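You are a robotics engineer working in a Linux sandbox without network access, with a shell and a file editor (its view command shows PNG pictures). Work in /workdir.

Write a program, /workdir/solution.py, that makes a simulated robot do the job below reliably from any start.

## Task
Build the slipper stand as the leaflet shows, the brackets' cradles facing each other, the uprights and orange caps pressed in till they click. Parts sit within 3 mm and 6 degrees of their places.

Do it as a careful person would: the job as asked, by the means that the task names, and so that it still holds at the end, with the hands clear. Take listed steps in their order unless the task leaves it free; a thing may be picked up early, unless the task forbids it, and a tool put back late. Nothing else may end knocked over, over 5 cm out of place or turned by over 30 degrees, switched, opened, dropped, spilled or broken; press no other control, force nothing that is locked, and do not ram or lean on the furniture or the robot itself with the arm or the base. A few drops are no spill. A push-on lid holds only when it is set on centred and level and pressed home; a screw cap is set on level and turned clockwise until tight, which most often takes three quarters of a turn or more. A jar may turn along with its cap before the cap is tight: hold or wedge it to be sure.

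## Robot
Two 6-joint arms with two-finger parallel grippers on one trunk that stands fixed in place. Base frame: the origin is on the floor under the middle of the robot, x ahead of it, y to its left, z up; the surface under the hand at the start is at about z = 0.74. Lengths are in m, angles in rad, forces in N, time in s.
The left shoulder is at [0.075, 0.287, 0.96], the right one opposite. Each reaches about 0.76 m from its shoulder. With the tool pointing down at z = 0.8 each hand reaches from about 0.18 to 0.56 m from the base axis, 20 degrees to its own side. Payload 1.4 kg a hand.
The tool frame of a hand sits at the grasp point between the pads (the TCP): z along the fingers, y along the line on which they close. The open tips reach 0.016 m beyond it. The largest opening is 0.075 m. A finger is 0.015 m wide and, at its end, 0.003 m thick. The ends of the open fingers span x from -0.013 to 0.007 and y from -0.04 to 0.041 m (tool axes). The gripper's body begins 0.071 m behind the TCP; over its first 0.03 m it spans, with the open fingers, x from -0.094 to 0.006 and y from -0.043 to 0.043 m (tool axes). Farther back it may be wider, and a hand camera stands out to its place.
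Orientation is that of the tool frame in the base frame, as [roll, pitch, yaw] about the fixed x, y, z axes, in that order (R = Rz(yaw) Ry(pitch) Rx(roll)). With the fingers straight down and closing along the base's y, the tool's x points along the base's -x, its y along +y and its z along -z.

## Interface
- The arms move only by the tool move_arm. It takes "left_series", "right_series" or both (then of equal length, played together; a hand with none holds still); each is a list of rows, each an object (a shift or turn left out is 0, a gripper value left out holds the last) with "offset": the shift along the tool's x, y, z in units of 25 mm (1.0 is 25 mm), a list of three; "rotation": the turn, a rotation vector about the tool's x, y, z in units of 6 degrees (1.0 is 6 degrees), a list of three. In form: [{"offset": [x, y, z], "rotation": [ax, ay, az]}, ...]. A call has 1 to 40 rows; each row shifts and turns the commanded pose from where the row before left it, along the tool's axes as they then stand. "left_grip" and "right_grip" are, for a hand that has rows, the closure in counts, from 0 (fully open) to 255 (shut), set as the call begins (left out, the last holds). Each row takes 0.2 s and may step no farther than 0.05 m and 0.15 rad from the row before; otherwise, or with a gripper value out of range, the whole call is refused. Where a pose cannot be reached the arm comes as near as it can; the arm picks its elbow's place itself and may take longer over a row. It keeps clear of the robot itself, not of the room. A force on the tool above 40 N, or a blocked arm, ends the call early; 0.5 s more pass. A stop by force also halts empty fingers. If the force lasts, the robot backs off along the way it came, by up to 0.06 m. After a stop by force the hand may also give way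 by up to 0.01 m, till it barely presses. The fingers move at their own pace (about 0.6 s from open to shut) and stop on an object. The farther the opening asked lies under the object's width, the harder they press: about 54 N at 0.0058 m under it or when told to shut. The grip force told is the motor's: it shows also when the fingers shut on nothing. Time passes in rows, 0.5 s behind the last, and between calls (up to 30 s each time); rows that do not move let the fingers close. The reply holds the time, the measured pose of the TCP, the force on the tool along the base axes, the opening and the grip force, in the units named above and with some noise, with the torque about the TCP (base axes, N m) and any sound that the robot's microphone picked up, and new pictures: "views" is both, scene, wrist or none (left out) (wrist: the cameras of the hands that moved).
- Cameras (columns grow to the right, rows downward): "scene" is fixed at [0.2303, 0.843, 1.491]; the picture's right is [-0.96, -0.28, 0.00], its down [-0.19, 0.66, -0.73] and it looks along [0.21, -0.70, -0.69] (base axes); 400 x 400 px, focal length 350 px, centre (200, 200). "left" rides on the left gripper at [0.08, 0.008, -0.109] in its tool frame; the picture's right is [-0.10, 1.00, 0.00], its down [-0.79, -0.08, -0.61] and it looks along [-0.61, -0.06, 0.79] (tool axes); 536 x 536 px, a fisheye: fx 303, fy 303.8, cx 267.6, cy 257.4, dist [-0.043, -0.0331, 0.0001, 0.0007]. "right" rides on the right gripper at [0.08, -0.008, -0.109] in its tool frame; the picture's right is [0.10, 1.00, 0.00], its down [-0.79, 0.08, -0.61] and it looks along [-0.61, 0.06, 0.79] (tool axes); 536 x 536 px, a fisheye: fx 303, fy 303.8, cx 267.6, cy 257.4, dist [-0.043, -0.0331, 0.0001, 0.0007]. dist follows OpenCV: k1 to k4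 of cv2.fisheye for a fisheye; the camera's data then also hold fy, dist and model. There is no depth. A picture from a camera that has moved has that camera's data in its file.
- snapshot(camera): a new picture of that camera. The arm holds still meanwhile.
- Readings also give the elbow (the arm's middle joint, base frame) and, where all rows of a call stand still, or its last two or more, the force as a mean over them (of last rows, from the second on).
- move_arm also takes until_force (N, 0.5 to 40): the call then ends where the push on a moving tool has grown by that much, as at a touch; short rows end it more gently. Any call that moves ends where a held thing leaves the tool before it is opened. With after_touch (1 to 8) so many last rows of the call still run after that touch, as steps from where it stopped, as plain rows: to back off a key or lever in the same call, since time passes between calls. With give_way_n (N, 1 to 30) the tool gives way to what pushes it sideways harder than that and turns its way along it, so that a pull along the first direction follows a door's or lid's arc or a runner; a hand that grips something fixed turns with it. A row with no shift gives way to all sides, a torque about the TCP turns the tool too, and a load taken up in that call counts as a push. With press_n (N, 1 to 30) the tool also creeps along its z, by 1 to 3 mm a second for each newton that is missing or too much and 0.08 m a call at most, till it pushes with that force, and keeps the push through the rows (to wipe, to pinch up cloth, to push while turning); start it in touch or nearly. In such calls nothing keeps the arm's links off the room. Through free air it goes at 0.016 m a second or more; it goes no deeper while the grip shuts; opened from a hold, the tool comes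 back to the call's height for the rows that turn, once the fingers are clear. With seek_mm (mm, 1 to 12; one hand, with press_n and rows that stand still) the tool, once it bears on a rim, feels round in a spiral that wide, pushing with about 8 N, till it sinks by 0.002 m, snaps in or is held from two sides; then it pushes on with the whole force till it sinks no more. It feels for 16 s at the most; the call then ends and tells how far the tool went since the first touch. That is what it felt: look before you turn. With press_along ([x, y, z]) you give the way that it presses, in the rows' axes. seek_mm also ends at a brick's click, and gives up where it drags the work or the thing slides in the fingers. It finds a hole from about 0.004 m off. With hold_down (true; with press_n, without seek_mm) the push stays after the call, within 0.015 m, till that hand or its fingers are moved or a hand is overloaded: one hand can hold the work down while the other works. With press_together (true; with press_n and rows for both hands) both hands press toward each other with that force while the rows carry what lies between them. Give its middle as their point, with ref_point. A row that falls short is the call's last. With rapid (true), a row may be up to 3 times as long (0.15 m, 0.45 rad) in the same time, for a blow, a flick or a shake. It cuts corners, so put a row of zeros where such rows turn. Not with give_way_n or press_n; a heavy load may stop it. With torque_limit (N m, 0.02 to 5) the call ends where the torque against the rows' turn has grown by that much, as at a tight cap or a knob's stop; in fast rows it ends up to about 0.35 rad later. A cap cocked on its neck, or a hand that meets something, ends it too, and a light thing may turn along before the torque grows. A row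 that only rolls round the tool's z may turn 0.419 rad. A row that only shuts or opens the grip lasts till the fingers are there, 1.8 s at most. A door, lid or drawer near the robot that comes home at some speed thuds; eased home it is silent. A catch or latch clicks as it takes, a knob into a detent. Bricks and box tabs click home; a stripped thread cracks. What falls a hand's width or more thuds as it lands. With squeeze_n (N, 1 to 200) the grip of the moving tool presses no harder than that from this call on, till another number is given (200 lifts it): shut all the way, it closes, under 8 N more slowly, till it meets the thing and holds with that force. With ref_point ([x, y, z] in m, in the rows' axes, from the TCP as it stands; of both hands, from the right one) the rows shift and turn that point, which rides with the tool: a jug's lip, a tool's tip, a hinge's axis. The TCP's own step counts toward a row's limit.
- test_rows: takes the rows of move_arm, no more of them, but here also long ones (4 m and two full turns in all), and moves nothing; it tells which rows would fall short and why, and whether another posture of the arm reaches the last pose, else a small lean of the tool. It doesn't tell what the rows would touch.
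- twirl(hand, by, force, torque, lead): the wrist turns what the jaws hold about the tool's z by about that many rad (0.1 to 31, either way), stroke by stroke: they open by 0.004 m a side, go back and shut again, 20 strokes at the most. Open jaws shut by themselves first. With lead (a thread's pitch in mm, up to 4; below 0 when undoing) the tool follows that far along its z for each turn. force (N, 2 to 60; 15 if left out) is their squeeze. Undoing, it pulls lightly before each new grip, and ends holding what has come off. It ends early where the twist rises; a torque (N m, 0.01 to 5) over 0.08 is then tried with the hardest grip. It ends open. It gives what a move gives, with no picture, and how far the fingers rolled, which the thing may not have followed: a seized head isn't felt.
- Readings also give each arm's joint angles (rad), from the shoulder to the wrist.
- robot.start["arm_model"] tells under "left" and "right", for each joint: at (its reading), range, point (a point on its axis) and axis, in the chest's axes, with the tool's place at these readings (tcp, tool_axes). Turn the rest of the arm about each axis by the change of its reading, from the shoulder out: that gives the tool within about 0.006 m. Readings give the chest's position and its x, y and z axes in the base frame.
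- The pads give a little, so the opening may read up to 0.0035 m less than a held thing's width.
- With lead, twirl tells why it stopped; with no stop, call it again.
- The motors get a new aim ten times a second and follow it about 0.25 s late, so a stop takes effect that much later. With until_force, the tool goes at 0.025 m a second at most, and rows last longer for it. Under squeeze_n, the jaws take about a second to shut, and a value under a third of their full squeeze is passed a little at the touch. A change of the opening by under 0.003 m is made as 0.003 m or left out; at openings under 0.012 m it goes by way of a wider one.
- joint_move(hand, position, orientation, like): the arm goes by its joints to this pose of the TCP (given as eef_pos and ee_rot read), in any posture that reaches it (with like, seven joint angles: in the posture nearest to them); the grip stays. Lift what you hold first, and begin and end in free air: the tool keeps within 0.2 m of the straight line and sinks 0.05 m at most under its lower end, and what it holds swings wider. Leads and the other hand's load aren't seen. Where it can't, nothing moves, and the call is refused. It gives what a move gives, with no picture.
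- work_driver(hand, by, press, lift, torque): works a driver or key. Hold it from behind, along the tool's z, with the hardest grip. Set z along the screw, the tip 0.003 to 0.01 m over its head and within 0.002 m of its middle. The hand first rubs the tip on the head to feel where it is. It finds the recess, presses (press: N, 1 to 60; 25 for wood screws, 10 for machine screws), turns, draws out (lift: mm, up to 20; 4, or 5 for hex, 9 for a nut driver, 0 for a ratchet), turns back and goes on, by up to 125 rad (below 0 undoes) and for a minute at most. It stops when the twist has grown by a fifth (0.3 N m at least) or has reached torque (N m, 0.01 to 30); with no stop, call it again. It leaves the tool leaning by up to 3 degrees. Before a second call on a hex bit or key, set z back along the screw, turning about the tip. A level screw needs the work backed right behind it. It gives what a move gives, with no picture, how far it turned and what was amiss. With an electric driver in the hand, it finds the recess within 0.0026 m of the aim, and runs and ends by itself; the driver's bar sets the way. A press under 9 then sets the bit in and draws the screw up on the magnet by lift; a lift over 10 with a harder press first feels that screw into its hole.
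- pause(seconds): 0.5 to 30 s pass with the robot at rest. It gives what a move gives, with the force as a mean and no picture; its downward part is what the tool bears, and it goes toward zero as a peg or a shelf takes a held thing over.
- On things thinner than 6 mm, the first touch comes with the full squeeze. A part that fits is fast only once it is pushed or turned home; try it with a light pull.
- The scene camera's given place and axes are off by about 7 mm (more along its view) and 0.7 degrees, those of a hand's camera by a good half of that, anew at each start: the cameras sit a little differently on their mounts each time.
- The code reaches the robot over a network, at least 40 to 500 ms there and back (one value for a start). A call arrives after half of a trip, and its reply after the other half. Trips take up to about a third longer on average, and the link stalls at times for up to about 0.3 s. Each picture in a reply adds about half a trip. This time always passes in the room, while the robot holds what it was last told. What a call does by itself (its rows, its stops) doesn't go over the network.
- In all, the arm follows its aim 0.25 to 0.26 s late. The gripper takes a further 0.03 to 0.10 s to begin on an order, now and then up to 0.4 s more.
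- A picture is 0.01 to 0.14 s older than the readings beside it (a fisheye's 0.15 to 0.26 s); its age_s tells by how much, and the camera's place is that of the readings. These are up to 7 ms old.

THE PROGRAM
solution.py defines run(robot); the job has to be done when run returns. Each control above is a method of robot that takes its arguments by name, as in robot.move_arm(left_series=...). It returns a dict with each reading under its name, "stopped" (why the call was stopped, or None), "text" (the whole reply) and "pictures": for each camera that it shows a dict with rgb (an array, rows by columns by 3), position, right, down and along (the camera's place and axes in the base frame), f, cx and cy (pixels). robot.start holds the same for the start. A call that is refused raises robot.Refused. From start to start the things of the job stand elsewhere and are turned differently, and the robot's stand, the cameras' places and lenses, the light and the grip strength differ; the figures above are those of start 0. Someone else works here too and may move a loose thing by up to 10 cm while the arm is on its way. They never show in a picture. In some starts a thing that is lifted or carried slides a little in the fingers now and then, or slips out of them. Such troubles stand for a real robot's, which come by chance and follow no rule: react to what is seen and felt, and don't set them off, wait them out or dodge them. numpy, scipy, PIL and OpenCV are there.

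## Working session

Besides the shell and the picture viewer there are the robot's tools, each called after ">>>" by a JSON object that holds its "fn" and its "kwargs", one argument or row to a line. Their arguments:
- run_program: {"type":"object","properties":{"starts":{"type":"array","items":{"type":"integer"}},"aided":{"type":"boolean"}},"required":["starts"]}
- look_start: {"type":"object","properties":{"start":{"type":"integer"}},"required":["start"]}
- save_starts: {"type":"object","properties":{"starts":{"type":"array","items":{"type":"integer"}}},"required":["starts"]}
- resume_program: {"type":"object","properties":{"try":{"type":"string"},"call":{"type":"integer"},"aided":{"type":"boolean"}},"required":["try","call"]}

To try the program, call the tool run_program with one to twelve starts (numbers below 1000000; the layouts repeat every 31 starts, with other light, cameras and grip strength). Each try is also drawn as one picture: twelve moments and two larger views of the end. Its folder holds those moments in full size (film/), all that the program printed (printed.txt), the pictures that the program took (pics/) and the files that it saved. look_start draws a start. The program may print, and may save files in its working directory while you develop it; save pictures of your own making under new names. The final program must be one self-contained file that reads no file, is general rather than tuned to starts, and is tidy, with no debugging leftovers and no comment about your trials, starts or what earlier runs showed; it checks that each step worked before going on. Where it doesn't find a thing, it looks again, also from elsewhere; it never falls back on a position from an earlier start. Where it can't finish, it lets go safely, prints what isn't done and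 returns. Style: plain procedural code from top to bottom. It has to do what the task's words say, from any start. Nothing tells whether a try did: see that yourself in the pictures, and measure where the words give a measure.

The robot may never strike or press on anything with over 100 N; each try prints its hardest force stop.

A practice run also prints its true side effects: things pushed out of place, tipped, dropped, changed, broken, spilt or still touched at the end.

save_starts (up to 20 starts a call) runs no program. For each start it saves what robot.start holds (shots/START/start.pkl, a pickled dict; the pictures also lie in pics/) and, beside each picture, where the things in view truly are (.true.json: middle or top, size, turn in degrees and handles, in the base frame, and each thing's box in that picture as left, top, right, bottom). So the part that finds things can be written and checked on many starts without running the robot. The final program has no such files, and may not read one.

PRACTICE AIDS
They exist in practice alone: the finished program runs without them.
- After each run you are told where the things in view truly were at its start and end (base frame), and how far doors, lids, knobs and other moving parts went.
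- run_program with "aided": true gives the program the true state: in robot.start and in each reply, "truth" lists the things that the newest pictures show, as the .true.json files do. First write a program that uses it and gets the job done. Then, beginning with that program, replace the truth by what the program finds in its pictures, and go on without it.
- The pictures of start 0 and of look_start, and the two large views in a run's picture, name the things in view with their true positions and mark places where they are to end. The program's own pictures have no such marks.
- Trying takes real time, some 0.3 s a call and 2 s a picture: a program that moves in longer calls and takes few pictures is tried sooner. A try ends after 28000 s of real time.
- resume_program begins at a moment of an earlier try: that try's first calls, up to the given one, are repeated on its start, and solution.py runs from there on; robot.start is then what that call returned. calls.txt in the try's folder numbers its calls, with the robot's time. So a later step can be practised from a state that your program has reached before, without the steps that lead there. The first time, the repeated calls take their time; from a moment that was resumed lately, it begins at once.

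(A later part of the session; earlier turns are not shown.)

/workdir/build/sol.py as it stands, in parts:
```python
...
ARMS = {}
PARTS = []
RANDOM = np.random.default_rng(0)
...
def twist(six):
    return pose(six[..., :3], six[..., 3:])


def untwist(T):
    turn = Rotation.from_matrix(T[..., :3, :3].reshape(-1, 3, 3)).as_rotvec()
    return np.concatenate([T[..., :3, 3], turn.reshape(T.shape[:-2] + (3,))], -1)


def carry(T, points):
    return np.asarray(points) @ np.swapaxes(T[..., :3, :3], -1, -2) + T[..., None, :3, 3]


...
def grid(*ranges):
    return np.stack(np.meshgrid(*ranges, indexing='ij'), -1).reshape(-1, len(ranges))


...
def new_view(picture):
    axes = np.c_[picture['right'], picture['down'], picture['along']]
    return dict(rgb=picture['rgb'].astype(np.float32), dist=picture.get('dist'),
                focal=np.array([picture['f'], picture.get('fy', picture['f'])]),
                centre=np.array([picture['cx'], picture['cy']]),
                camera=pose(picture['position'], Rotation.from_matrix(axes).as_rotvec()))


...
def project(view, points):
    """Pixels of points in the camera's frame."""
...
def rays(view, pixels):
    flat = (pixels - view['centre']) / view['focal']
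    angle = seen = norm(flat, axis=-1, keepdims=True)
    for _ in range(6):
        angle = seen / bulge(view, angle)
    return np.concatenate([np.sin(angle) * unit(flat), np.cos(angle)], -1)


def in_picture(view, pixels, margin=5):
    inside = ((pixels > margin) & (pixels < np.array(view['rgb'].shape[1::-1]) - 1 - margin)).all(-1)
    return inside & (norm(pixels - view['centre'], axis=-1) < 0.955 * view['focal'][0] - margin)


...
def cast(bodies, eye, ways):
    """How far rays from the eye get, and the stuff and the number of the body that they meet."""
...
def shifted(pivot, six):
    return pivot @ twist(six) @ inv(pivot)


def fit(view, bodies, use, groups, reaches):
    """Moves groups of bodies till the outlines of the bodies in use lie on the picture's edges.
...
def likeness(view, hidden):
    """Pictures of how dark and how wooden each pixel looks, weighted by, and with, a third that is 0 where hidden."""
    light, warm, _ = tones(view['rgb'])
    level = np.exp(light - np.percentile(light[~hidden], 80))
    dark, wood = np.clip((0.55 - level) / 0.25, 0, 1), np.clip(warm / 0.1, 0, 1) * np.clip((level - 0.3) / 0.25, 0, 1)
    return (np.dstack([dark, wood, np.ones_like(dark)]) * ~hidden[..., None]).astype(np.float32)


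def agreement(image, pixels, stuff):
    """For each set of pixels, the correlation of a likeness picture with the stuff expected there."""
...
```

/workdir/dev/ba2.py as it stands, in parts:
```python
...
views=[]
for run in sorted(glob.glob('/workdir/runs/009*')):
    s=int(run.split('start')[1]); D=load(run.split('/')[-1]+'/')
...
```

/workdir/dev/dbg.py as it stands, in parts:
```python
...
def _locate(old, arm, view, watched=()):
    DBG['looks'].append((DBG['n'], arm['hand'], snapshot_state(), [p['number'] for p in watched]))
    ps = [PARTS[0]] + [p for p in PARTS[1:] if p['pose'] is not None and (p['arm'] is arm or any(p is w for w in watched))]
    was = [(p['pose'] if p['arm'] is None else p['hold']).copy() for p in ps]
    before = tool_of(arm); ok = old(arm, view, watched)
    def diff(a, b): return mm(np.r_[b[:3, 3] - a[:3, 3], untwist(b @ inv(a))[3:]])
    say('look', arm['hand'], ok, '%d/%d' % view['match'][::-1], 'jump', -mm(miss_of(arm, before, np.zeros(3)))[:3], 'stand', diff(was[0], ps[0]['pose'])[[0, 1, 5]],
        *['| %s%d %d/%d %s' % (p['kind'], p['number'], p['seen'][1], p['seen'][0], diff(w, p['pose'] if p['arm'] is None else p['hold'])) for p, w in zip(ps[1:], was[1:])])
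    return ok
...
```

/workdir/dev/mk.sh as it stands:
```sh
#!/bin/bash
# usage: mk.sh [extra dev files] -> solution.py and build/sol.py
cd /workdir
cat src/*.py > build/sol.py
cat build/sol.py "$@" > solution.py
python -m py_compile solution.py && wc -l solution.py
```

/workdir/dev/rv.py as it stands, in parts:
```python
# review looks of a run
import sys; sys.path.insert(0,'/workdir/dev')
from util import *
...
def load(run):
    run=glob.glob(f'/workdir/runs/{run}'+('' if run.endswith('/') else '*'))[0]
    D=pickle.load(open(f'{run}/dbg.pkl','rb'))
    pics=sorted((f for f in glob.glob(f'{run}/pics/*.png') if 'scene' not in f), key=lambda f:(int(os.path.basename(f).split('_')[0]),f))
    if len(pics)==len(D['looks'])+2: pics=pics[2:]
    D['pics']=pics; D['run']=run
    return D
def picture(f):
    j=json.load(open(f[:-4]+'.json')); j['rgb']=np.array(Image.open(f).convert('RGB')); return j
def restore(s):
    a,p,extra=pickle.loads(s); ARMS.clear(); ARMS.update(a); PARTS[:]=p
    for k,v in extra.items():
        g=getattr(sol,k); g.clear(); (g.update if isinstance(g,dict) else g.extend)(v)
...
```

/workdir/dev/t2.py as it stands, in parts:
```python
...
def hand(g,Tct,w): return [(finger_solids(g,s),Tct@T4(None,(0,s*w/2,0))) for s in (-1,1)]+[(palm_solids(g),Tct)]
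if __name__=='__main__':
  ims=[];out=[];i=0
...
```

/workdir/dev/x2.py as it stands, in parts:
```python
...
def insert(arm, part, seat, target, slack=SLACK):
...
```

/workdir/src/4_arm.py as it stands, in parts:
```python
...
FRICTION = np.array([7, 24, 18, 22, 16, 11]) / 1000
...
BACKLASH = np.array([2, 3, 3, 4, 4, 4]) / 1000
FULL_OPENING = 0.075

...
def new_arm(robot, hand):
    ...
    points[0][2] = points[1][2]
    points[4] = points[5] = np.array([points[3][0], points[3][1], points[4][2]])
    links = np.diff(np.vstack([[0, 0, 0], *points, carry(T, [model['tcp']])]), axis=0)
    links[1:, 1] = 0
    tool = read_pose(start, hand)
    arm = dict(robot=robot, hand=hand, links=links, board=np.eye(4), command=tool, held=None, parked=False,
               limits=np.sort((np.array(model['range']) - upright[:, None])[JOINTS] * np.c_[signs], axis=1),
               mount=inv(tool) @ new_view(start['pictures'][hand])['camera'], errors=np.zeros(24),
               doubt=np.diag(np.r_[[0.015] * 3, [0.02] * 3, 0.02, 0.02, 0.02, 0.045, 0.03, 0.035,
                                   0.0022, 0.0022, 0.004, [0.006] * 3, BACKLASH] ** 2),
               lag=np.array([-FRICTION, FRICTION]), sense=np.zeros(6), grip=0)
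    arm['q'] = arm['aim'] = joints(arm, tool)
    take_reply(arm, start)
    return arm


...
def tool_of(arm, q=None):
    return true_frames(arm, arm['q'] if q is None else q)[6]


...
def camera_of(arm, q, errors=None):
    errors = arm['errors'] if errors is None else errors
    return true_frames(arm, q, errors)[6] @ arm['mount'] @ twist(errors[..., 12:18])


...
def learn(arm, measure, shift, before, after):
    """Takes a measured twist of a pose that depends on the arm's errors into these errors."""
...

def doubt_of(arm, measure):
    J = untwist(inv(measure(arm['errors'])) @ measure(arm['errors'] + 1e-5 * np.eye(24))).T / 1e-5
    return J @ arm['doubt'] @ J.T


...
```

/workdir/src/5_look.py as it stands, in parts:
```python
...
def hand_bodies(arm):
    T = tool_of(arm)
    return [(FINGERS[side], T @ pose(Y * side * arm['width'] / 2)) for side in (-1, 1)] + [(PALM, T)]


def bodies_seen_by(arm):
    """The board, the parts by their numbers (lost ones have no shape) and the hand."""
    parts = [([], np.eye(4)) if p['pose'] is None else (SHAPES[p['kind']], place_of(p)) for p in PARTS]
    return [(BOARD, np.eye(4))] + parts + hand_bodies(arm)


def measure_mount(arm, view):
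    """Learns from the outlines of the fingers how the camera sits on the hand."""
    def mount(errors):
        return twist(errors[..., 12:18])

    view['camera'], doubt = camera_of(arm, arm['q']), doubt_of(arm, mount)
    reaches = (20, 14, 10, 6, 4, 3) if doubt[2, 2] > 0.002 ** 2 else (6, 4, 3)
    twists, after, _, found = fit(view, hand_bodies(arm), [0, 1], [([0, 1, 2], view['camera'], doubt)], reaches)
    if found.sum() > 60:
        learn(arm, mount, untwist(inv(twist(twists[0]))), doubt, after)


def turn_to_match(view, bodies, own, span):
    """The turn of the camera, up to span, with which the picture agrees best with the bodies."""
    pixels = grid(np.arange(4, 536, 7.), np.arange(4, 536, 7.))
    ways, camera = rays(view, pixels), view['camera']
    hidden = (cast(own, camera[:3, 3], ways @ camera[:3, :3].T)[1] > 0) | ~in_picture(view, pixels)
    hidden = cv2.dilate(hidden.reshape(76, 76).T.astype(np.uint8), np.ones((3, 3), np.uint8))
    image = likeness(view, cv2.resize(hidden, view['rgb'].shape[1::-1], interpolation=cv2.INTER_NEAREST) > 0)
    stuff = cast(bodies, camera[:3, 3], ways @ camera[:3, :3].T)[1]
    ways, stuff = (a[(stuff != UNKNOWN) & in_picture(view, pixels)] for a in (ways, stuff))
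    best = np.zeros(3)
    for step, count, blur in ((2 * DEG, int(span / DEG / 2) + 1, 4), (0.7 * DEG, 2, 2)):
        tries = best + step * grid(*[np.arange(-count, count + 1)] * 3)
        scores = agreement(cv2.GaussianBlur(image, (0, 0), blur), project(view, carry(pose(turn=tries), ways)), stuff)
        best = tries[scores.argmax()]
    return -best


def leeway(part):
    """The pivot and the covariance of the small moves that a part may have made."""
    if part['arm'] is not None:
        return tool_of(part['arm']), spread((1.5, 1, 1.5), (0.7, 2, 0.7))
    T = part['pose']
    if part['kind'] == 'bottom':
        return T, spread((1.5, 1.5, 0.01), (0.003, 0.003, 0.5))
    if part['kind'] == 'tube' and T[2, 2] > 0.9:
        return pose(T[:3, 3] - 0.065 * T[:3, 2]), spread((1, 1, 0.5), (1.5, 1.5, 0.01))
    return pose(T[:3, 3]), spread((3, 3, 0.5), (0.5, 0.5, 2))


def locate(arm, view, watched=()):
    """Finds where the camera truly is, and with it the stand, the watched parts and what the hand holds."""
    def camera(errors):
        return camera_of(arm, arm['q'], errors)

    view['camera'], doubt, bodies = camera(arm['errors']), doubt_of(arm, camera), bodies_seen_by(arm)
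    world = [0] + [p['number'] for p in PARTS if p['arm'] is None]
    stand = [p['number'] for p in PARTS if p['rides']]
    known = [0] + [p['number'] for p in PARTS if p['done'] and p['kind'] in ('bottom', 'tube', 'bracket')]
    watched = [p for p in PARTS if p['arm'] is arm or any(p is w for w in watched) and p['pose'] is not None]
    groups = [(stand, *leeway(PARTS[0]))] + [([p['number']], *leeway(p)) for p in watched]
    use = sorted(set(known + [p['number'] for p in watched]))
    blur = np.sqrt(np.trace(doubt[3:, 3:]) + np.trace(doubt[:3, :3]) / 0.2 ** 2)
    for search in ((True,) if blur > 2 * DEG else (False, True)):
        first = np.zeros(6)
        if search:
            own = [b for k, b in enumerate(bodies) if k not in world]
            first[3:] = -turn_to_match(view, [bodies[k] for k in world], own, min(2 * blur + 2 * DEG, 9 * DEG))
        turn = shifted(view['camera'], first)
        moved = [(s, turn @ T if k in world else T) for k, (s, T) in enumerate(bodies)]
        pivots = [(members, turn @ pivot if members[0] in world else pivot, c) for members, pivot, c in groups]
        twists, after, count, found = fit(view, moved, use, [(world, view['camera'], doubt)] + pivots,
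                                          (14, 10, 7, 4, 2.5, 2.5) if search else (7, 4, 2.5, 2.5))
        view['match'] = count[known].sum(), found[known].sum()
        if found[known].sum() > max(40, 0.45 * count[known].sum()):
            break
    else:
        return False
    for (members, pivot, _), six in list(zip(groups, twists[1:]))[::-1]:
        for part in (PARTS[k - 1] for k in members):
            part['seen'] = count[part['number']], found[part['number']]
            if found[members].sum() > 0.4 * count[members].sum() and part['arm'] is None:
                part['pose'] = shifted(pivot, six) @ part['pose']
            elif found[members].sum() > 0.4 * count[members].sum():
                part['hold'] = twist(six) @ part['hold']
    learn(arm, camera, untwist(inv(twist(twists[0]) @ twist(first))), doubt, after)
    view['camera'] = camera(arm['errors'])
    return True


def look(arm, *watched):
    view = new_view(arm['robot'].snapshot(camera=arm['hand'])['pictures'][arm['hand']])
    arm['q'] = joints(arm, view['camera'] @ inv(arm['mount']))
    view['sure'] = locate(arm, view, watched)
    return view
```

View /workdir/v/a.png

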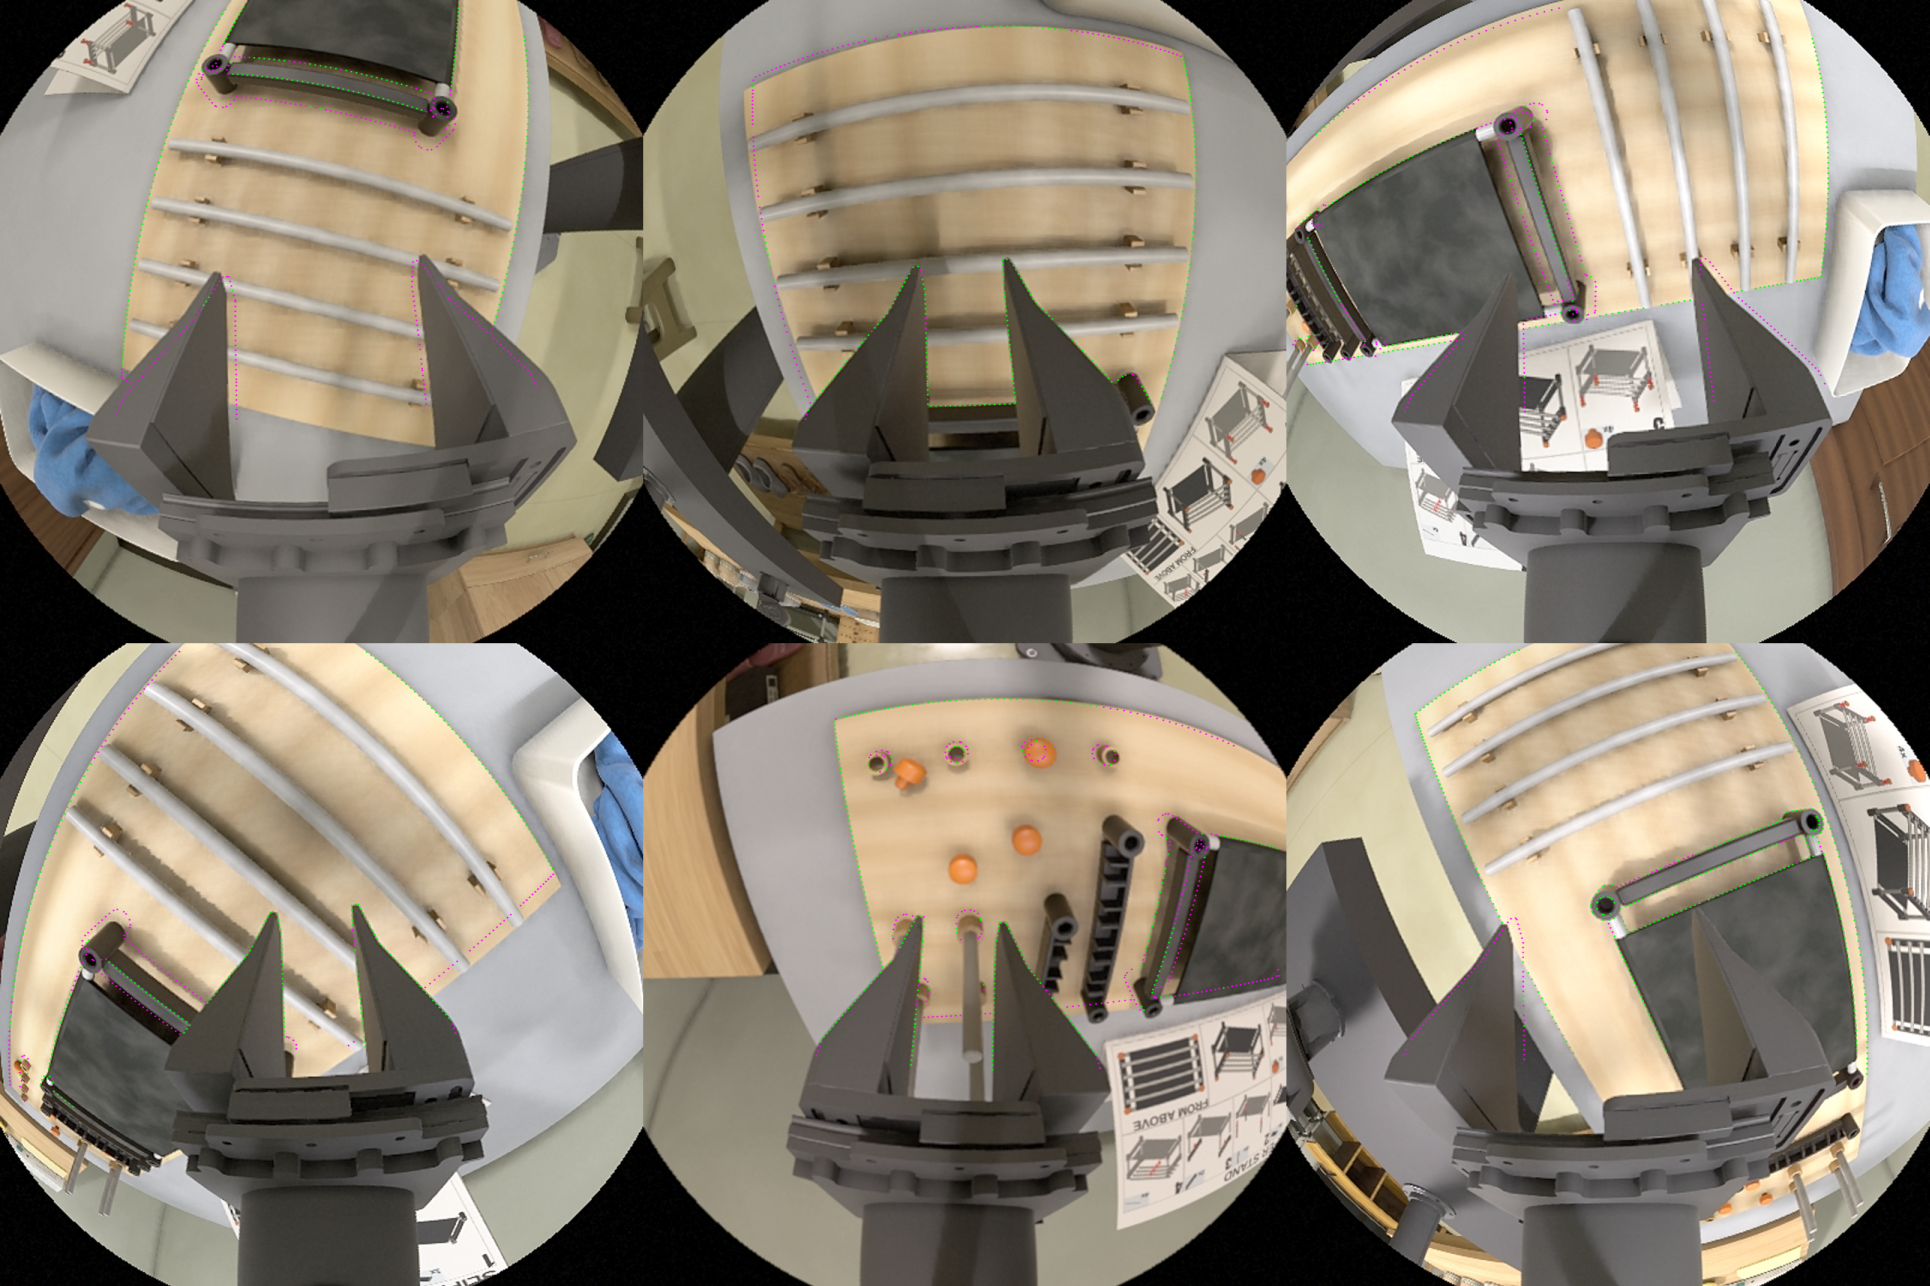

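```bash
cd /workdir && python - <<'EOF'
p='src/5_look.py'; s=open(p).read()
a=s.index('def turn_to_match'); b=s.index('def leeway')
s=s[:a]+'''def rough_match(view, bodies, own, doubt):
    """The twist of the bodies about the camera with which the picture's dark and wooden areas agree best."""
    pixels = grid(np.arange(4, 536, 7.), np.arange(4, 536, 7.))
    ways, camera = rays(view, pixels), view['camera']
    hidden = (cast(own, camera[:3, 3], ways @ camera[:3, :3].T)[1] > 0) | ~in_picture(view, pixels)
    hidden = cv2.dilate(hidden.reshape(76, 76).T.astype(np.uint8), np.ones((3, 3), np.uint8))
    image = likeness(view, cv2.resize(hidden, view['rgb'].shape[1::-1], interpolation=cv2.INTER_NEAREST) > 0)
    best, scatter = np.zeros(6), doubt
    for blur in (6, 4, 2.5, 1.5):
        eye, blurred = camera @ inv(twist(best)), cv2.GaussianBlur(image, (0, 0), blur)
        ways = rays(view, RANDOM.uniform(0, 536, (2500, 2))) @ eye[:3, :3].T
        depth, stuff, _ = cast(bodies, eye[:3, 3], ways)
        points, stuff = carry(inv(camera), eye[:3, 3] + depth[:, None] * ways)[stuff > 0], stuff[stuff > 0]
        for _ in range(3):
            tries = RANDOM.multivariate_normal(best, scatter, 120)
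            scores = agreement(blurred, project(view, carry(twist(tries), points)), stuff)
            elite = tries[np.argsort(scores - 0.001 * (tries @ inv(doubt) * tries).sum(1))[-20:]]
            best, scatter = elite.mean(0), 0.3 * scatter + 1.1 * np.cov(elite.T)
    return best


'''+s[b:]
a=s.index('def locate'); b=s.index('def look')
s=s[:a]+'''def locate(arm, view, watched=()):
    """Finds where the camera truly is, and with it the stand, the watched parts and what the hand holds.

    Where the picture agrees badly with what was known, it searches wider."""
    def camera(errors):
        return camera_of(arm, arm['q'], errors)

    view['camera'], bodies = camera(arm['errors']), bodies_seen_by(arm)
    world = [0] + [p['number'] for p in PARTS if p['arm'] is None]
    known = [0] + [p['number'] for p in PARTS if p['done'] and p['kind'] in ('bottom', 'tube', 'bracket')]
    watched = [p for p in PARTS if p['arm'] is arm or any(p is w for w in watched) and p['pose'] is not None]
    groups = [([p['number'] for p in PARTS if p['rides']], *leeway(PARTS[0]))]
    groups += [([p['number']], *leeway(p)) for p in watched]
    use = sorted(set(known + [p['number'] for p in watched]))
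    new, best = arm['doubt'][0, 0] > 0.95 * FIRST_DOUBT[0, 0], (0,)
    for widening in (0.1, 0.1, 1) if new else (0, 0.03, 0.3):
        widened = arm['doubt'] + widening * FIRST_DOUBT * (np.arange(24) < 12)
        doubt, first = doubt_of(arm, camera, widened), np.zeros(6)
        if widening:
            own = [b for k, b in enumerate(bodies) if k not in world]
            first = rough_match(view, [bodies[k] for k in world], own, doubt)
        turn = shifted(view['camera'], first)
        moved = [(s, turn @ T if k in world else T) for k, (s, T) in enumerate(bodies)]
        pivots = [(members, turn @ pivot if members[0] in world else pivot, c) for members, pivot, c in groups]
        twists, after, count, found = fit(view, moved, use, [(world, view['camera'], doubt)] + pivots, (7, 5, 3, 2.5))
        share = found[known].sum() / max(count[known].sum(), 80)
        if share > best[0] + 0.08:
            best = share, widened, twist(twists[0]) @ twist(first), doubt, after, twists[1:], count, found
        if best[0] > 0.72:
            break
    view['share'] = best[0]
    if best[0] < (0.68 if new else 0.5):
        return False
    _, arm['doubt'], move, doubt, after, twists, count, found = best
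    learn(arm, camera, untwist(inv(move)), doubt, after)
    view['camera'] = camera(arm['errors'])
    for (members, pivot, _), six in list(zip(groups, twists))[::-1]:
        for part in (PARTS[k - 1] for k in members):
            part['seen'] = count[part['number']], found[part['number']]
            if found[members].sum() > 0.4 * count[members].sum():
                key, move = ('pose', shifted(pivot, six)) if part['arm'] is None else ('hold', twist(six))
                part[key] = move @ part[key]
    return True


'''+s[b:]
s=s.replace("""def look(arm, *watched):""","""def look(arm, *watched):""")
open(p,'w').write(s)
p='src/4_arm.py'; s=open(p).read()
s=s.replace("""               doubt=np.diag(np.r_[[0.015] * 3, [0.02] * 3, 0.02, 0.02, 0.02, 0.045, 0.03, 0.035,
                                   0.0022, 0.0022, 0.004, [0.006] * 3, BACKLASH] ** 2),
               lag=np.array([-FRICTION, FRICTION]), sense=np.zeros(6), grip=0)""","""               doubt=FIRST_DOUBT, lag=np.array([-FRICTION, FRICTION]), sense=np.zeros(6), grip=0)""")
s=s.replace("FULL_OPENING = 0.075","""FIRST_DOUBT = np.diag(np.r_[0.018, 0.018, 0.008, 0.01, 0.01, 0.025, 0.015, 0.012, 0.012, 0.045, 0.025, 0.04,
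                            0.0025, 0.0025, 0.005, [0.006] * 3, BACKLASH] ** 2)
FULL_OPENING = 0.075""")
s=s.replace("def doubt_of(arm, measure):","def doubt_of(arm, measure, doubt):").replace("return J @ arm['doubt'] @ J.T","return J @ doubt @ J.T")
open(p,'w').write(s)
p='src/5_look.py'; s=open(p).read()
s=s.replace("doubt_of(arm, mount)","doubt_of(arm, mount, arm['doubt'])")
s=s.replace("new, best = arm['doubt'][0, 0] > 0.95 * FIRST_DOUBT[0, 0], (0,)","new, best = not arm['located'], (0,)")
s=s.replace("    view['camera'] = camera(arm['errors'])\n    for (members","    view['camera'], arm['located'] = camera(arm['errors']), True\n    for (members")
open(p,'w').write(s)
p='src/4_arm.py'; s=open(p).read()
s=s.replace("doubt=FIRST_DOUBT, lag=","doubt=FIRST_DOUBT, located=False, lag=")
open(p,'w').write(s)
p='dev/dbg.py'; s=open(p).read()
s=s.replace("'%d/%d' % view['match'][::-1]","'%.2f' % view['share']")
open(p,'w').write(s)
EOF
dev/mk.sh; cat > dev/u5.py <<'EOF'
import sys; sys.path.insert(0,'/workdir/dev')
from rv import *
def replay(run,verbose=True):
    D=load(run); Q=[]
    for l in D['looks']: Q.append(pickle.loads(l[2])[0][l[1]])
    restore(D['looks'][0][2])
    for a in ARMS.values(): a['doubt']=sol.FIRST_DOUBT; a['located']=False
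    out=[]; views=[]
    for k,l in enumerate(D['looks']):
        arm=ARMS[l[1]]; q=Q[k]['q']
        kept=np.r_[np.ones(18),np.full(6,np.exp(-norm(q-arm['q'])/0.4))]
        arm.update(q=q,width=Q[k]['width'],errors=arm['errors']*kept,doubt=arm['doubt']*np.outer(kept,kept)+np.diag(np.pad(BACKLASH,(18,0))**2*(1-kept**2)))
        v=new_view(picture(D['pics'][k])); t=time.process_time(); measure_mount(arm,v); b=tool_of(arm); ok=v['sure']=locate(arm,v)
        v['hand']=hand_bodies(arm); views.append(v)
        out.append('%s%.2f/%.0f/%.1fs'%('' if ok else 'FAIL',v['share'],1000*norm(tool_of(arm)[:3,3]-b[:3,3]),time.process_time()-t))
    if verbose: print(run,' '.join(out),six(PARTS[0]['pose'])[[0,1,5]])
    return views
if __name__=='__main__':
  for run in sorted(glob.glob('/workdir/runs/009*')): replay(run.split('/')[-1]+'/')
EOF
OMP_NUM_THREADS=1 python dev/u5.py
```

```text
937 solution.py
009_start0/ 0.97/9/0.6s 0.89/6/0.0s 0.95/2/0.1s 0.96/2/0.1s 0.89/12/0.5s 0.74/2/0.0s 0.86/2/0.0s 0.85/4/0.0s 0.76/3/0.0s [30.7 -0.5 -0.1]
009_start11/ 0.96/20/0.6s 1.00/4/0.1s 0.95/2/0.1s 0.93/4/0.0s 0.82/15/0.5s 0.72/4/0.9s 0.79/5/0.0s 0.89/1/0.1s 0.75/2/0.0s [30.6 -1.  -0. ]
009_start12/ 0.98/7/0.6s 0.97/4/0.0s 0.97/1/0.1s 0.97/2/0.1s 0.87/12/0.5s 0.62/4/0.9s 0.83/2/0.1s 0.79/3/0.1s 0.85/4/0.1s [30.7 -0.1 -0.1]
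009_start14/ 0.94/48/0.5s 1.00/4/0.0s 0.97/1/0.1s 0.78/4/0.0s 0.85/51/0.5s 0.78/2/0.1s 0.91/2/0.1s 0.86/3/0.1s 0.85/4/0.0s [31.3  0.1 -0.2]
009_start15/ 0.94/36/0.6s 0.98/3/0.0s 0.91/2/0.1s 0.96/2/0.0s 0.93/32/0.5s 0.73/3/0.1s 0.82/2/0.1s 0.89/3/0.1s 0.89/3/0.1s [30.7 -1.7 -0.1]
009_start2/ 0.96/26/0.5s 0.86/3/0.1s 0.93/2/0.1s 0.98/1/0.1s 0.81/25/0.5s 0.64/8/0.9s 0.79/3/1.2s 0.81/2/0.0s 0.85/3/0.1s [30.7  0.4 -0.1]
009_start22/ 0.77/20/0.5s 0.97/5/0.1s 0.87/5/0.1s 0.69/5/1.6s 0.79/22/0.5s 0.80/1/0.1s 0.93/1/0.0s 0.85/2/0.1s 0.88/2/0.0s [30.9 -0.7 -0.1]
009_start24/ 0.97/18/0.6s 0.92/3/0.1s 0.94/2/0.1s 0.96/3/0.1s 0.84/18/0.5s 0.72/3/0.1s 0.92/4/0.1s 0.84/3/0.0s 0.74/2/0.0s [31.1 -1.1 -0.2]
009_start26/ 0.95/22/0.5s 0.90/1/0.1s 0.95/2/0.1s 0.96/3/0.1s 0.89/25/0.5s 0.69/5/1.0s 0.85/1/0.1s 0.83/4/0.1s 0.91/4/0.1s [30.4 -0.3  0. ]
009_start30/ 0.74/21/0.5s 0.99/3/0.1s 0.98/4/0.1s 0.68/3/1.5s 0.89/16/0.5s 0.72/6/0.9s 0.80/5/0.1s 0.88/2/0.1s 0.92/5/0.1s [30.9 -0.7 -0.1]
009_start8/ 0.79/4/0.5s 0.81/4/0.1s 0.81/3/0.1s 0.96/1/0.1s 0.87/9/0.5s 0.69/1/0.9s 0.89/3/0.1s 0.87/3/0.1s 0.91/4/0.1s [31.1 -0.5 -0.2]
009_start9/ 0.70/22/1.5s 0.84/4/0.1s 0.76/3/0.1s 0.92/3/0.0s 0.95/27/0.5s 0.70/3/1.0s 0.68/1/1.1s 0.82/2/0.1s 0.86/4/0.0s [31.7 -1.5 -0.2]
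```

```bash
cd /workdir && wc -l src/*.py dev/*.py && cat src/1_base.py src/2_shapes.py
```

```text
    57 src/1_base.py
   104 src/2_shapes.py
   195 src/3_sight.py
   222 src/4_arm.py
   150 src/5_look.py
   209 src/6_plan.py
     5 dev/_state.py
    67 dev/ba.py
    87 dev/ba2.py
    55 dev/dbg.py
    14 dev/e1.py
    10 dev/e2.py
    46 dev/e3.py
    42 dev/explore_lib.py
    67 dev/fit.py
    36 dev/kin.py
    42 dev/model.py
    19 dev/mont.py
    32 dev/rv.py
     9 dev/st.py
    18 dev/t1.py
    31 dev/t2.py
    19 dev/t3.py
    27 dev/t4.py
    29 dev/t5.py
    23 dev/t5b.py
    14 dev/t6.py
    11 dev/t7.py
    24 dev/t8.py
    19 dev/t9.py
     9 dev/u1.py
     9 dev/u2.py
    17 dev/u3.py
    12 dev/u4.py
    19 dev/u5.py
    22 dev/util.py
   108 dev/vis.py
   107 dev/x1.py
   122 dev/x2.py
    22 dev/x3.py
    11 dev/zoom.py
  2141 total
"""Builds the slipper stand in the leaflet's order: uprights, brackets, rods, caps.

Places are given in the frame of the work board: the origin is the middle of its top, x points away
from the robot and z up. Poses are 4 x 4 matrices. Each hand fits the outlines of the known shapes to
its pictures, which tells it where it truly is and where the parts are.
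"""
import cv2
import numpy as np
from numpy.linalg import inv, norm
from scipy.linalg import block_diag
from scipy.spatial import ConvexHull
from scipy.spatial.transform import Rotation

DEG = np.pi / 180
X, Y, Z = np.eye(3)
ARMS = {}
PARTS = []
RANDOM = np.random.default_rng(0)


# ---------------------------------------------------------------- poses

def pose(place=(0, 0, 0), turn=(0, 0, 0)):
    """Poses from places and rotation vectors."""
    place, turn = np.broadcast_arrays(np.asarray(place, float), np.asarray(turn, float))
    T = np.zeros(place.shape[:-1] + (4, 4))
    T[..., :3, :3] = Rotation.from_rotvec(turn.reshape(-1, 3).copy()).as_matrix().reshape(place.shape + (3,))
    T[..., :3, 3] = place
    T[..., 3, 3] = 1
    return T


def spin(axis, angle):
    return pose(turn=np.multiply.outer(angle, axis))


def twist(six):
    return pose(six[..., :3], six[..., 3:])


def untwist(T):
    turn = Rotation.from_matrix(T[..., :3, :3].reshape(-1, 3, 3)).as_rotvec()
    return np.concatenate([T[..., :3, 3], turn.reshape(T.shape[:-2] + (3,))], -1)


def carry(T, points):
    return np.asarray(points) @ np.swapaxes(T[..., :3, :3], -1, -2) + T[..., None, :3, 3]


def unit(v):
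    return v / (norm(v, axis=-1, keepdims=True) + 1e-12)


def grid(*ranges):
    return np.stack(np.meshgrid(*ranges, indexing='ij'), -1).reshape(-1, len(ranges))


# ---------------------------------------------------------------- shapes

UNKNOWN, DARK, WOOD, TABLE, METAL, ORANGE, PEG, HAND, CLOTH, HOLE = range(10)
BLACK = (DARK, HAND, CLOTH)
STAND_X, HALF_DEPTH, HALF_WIDTH = 0.03, 0.095, 0.15
SOCKET_TOP, CLOTH_TOP, TABLE_TOP = 0.0465, 0.0363, -0.012
CRADLES = np.array([0.063, 0.021, -0.021, -0.063])
HOLDERS = grid([0.035, 0.115], [-0.345, -0.405])
CUPS = grid([-0.125], [-0.225, -0.285, -0.345, -0.405])
FORKS = 0.221 + 0.055 * np.arange(4)


def solid(corners, stuff, outlined=True):
    """A convex body: its corners, its face planes and its edges with the two faces that meet there."""
    corners = np.asarray(corners, float)
    hull = ConvexHull(corners)
    planes, face = np.unique(np.round(hull.equations, 6) + 0.0, axis=0, return_inverse=True)
    face = face.ravel()
    edges = [(tri[k - 1], tri[k - 2], face[i], face[beside[k]])
             for i, (tri, beside) in enumerate(zip(hull.simplices, hull.neighbors))
             for k in range(3) if face[i] < face[beside[k]]]
    middle = (corners.min(0) + corners.max(0)) / 2
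    return dict(corners=corners, planes=planes, edges=np.array(edges), middle=middle,
                radius=norm(corners - middle, axis=1).max(), stuff=stuff, outlined=outlined)


def box(xs, ys, zs, stuff, outlined=True):
    return solid(grid(xs, ys, zs), stuff, outlined)


def lathe(profile, stuff, at=np.eye(4), sides=16):
    """A body of revolution about z, from (radius, z) pairs."""
    angle = np.arange(sides) * 2 * np.pi / sides
    ring = np.c_[np.cos(angle), np.sin(angle), 0 * angle] * (1 + (np.pi / sides) ** 2 / 6)
    return solid(carry(at, np.vstack([r * ring + z * Z for r, z in profile])), stuff)


def cylinder(radius, z0, z1, stuff, at=np.eye(4)):
    return lathe([(radius, z0), (radius, z1)], stuff, at)


def hollow(radius, bore, z0, z1, stuff, x, y):
    """An upright sleeve with the mouth of its bore on top."""
    at = pose((x, y, 0))
    return [cylinder(radius, z0, z1, stuff, at), cylinder(bore, z1 - 0.002, z1 + 0.00002, HOLE, at)]


def board_shape():
    """The table, and the board with the parts' holders."""
    shape = [box((-0.1695, 0.1695), (-0.44, 0.44), (TABLE_TOP, 0), WOOD),
             box((-0.2, 0.4), (-0.5, 0.5), (-0.04, TABLE_TOP), TABLE, False)]
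    for x, y in HOLDERS:
        shape += hollow(0.0116, 0.0062, 0, 0.0195, PEG, x, y)
    for x, y in CUPS:
        shape += hollow(0.0086, 0.0057, 0, 0.011, PEG, x, y)
    return shape + [box((x - 0.004, x + 0.004), (y + d - 0.002, y + d + 0.002), (0, 0.018), PEG, False)
                    for x, y, d in grid((-0.1, 0.1), FORKS, (-0.0085, 0.0085))]


def bottom_shape():
    """The origin lies in the middle, on the board."""
    shape = [box((-HALF_DEPTH, HALF_DEPTH), (-0.12, 0.12), (0.034, CLOTH_TOP), CLOTH)]
    for side in (-1, 1):
        along, y = pose((side * HALF_DEPTH, 0, 0.0325), X * np.pi / 2), side * HALF_WIDTH
        shape += [cylinder(0.0059, -0.139, 0.139, METAL, along), cylinder(0.007, -0.12, 0.12, CLOTH, along),
                  box((-0.085, 0.085), (y - 0.0076, y + 0.0076), (0.022, 0.039), DARK)]
        for end in (-1, 1):
            shape += hollow(0.0117, 0.0071, 0, SOCKET_TOP, DARK, end * HALF_DEPTH, y)
    return shape


def bracket_shape():
    """Long along x, the cradles open toward -y, the origin in the middle of the underside."""
    shape = [box((-0.085, 0.085), (0.0045, 0.0088), (0.004, 0.031), DARK),
             box((-0.084, 0.084), (-0.0126, 0.0088), (0.004, 0.0157), DARK)]
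    shape += [box((x + side * 0.0067, x + side * 0.0104), (-0.0128, 0.0088), (0.0157, 0.031), DARK)
              for x, side in grid(CRADLES, (-1, 1))]
    for end in (-1, 1):
        shape += hollow(0.0117, 0.007, 0, 0.0405, DARK, end * HALF_DEPTH, 0)
    return shape


# A finger's cross-sections: z, x from and to, inner and outer face.
FINGER = np.array([(0.0143, -0.0057, 0.0065, 0, 0.0027), (-0.012, -0.0285, 0.0064, 0.0007, 0.0075),
                   (-0.0507, -0.059, 0.0072, 0.0029, 0.0227), (-0.064, -0.067, 0.0072, 0.0029, 0.0229)])


def finger_shape(side):
    rings = [[(x1, side * inner, z), (x1, side * outer, z), (x0, side * inner, z), (x0, side * min(outer, 0.006), z)]
             for z, x0, x1, inner, outer in FINGER]
    return [solid(rings[0] + rings[1], HAND), solid(rings[1] + rings[2] + rings[3], HAND)]


BOARD = board_shape()
FINGERS = {side: finger_shape(side) for side in (-1, 1)}
PALM = [box((-0.094, 0.012), (-0.062, 0.062), (-0.3, -0.06), HAND, False)]
SHAPES = {'bottom': bottom_shape(),
          'tube': [cylinder(0.0065, -0.052, 0.075, METAL), cylinder(0.0056, -0.075, -0.051, METAL)],
          'rod': [cylinder(0.0054, -0.153, 0.153, METAL)],
          'bracket': bracket_shape(),
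          'cap': [lathe([(0.0117, -0.0047), (0.0117, 0.0057), (0.008, 0.008)], ORANGE, sides=20),
                  cylinder(0.005, -0.0155, -0.004, ORANGE)]}
```

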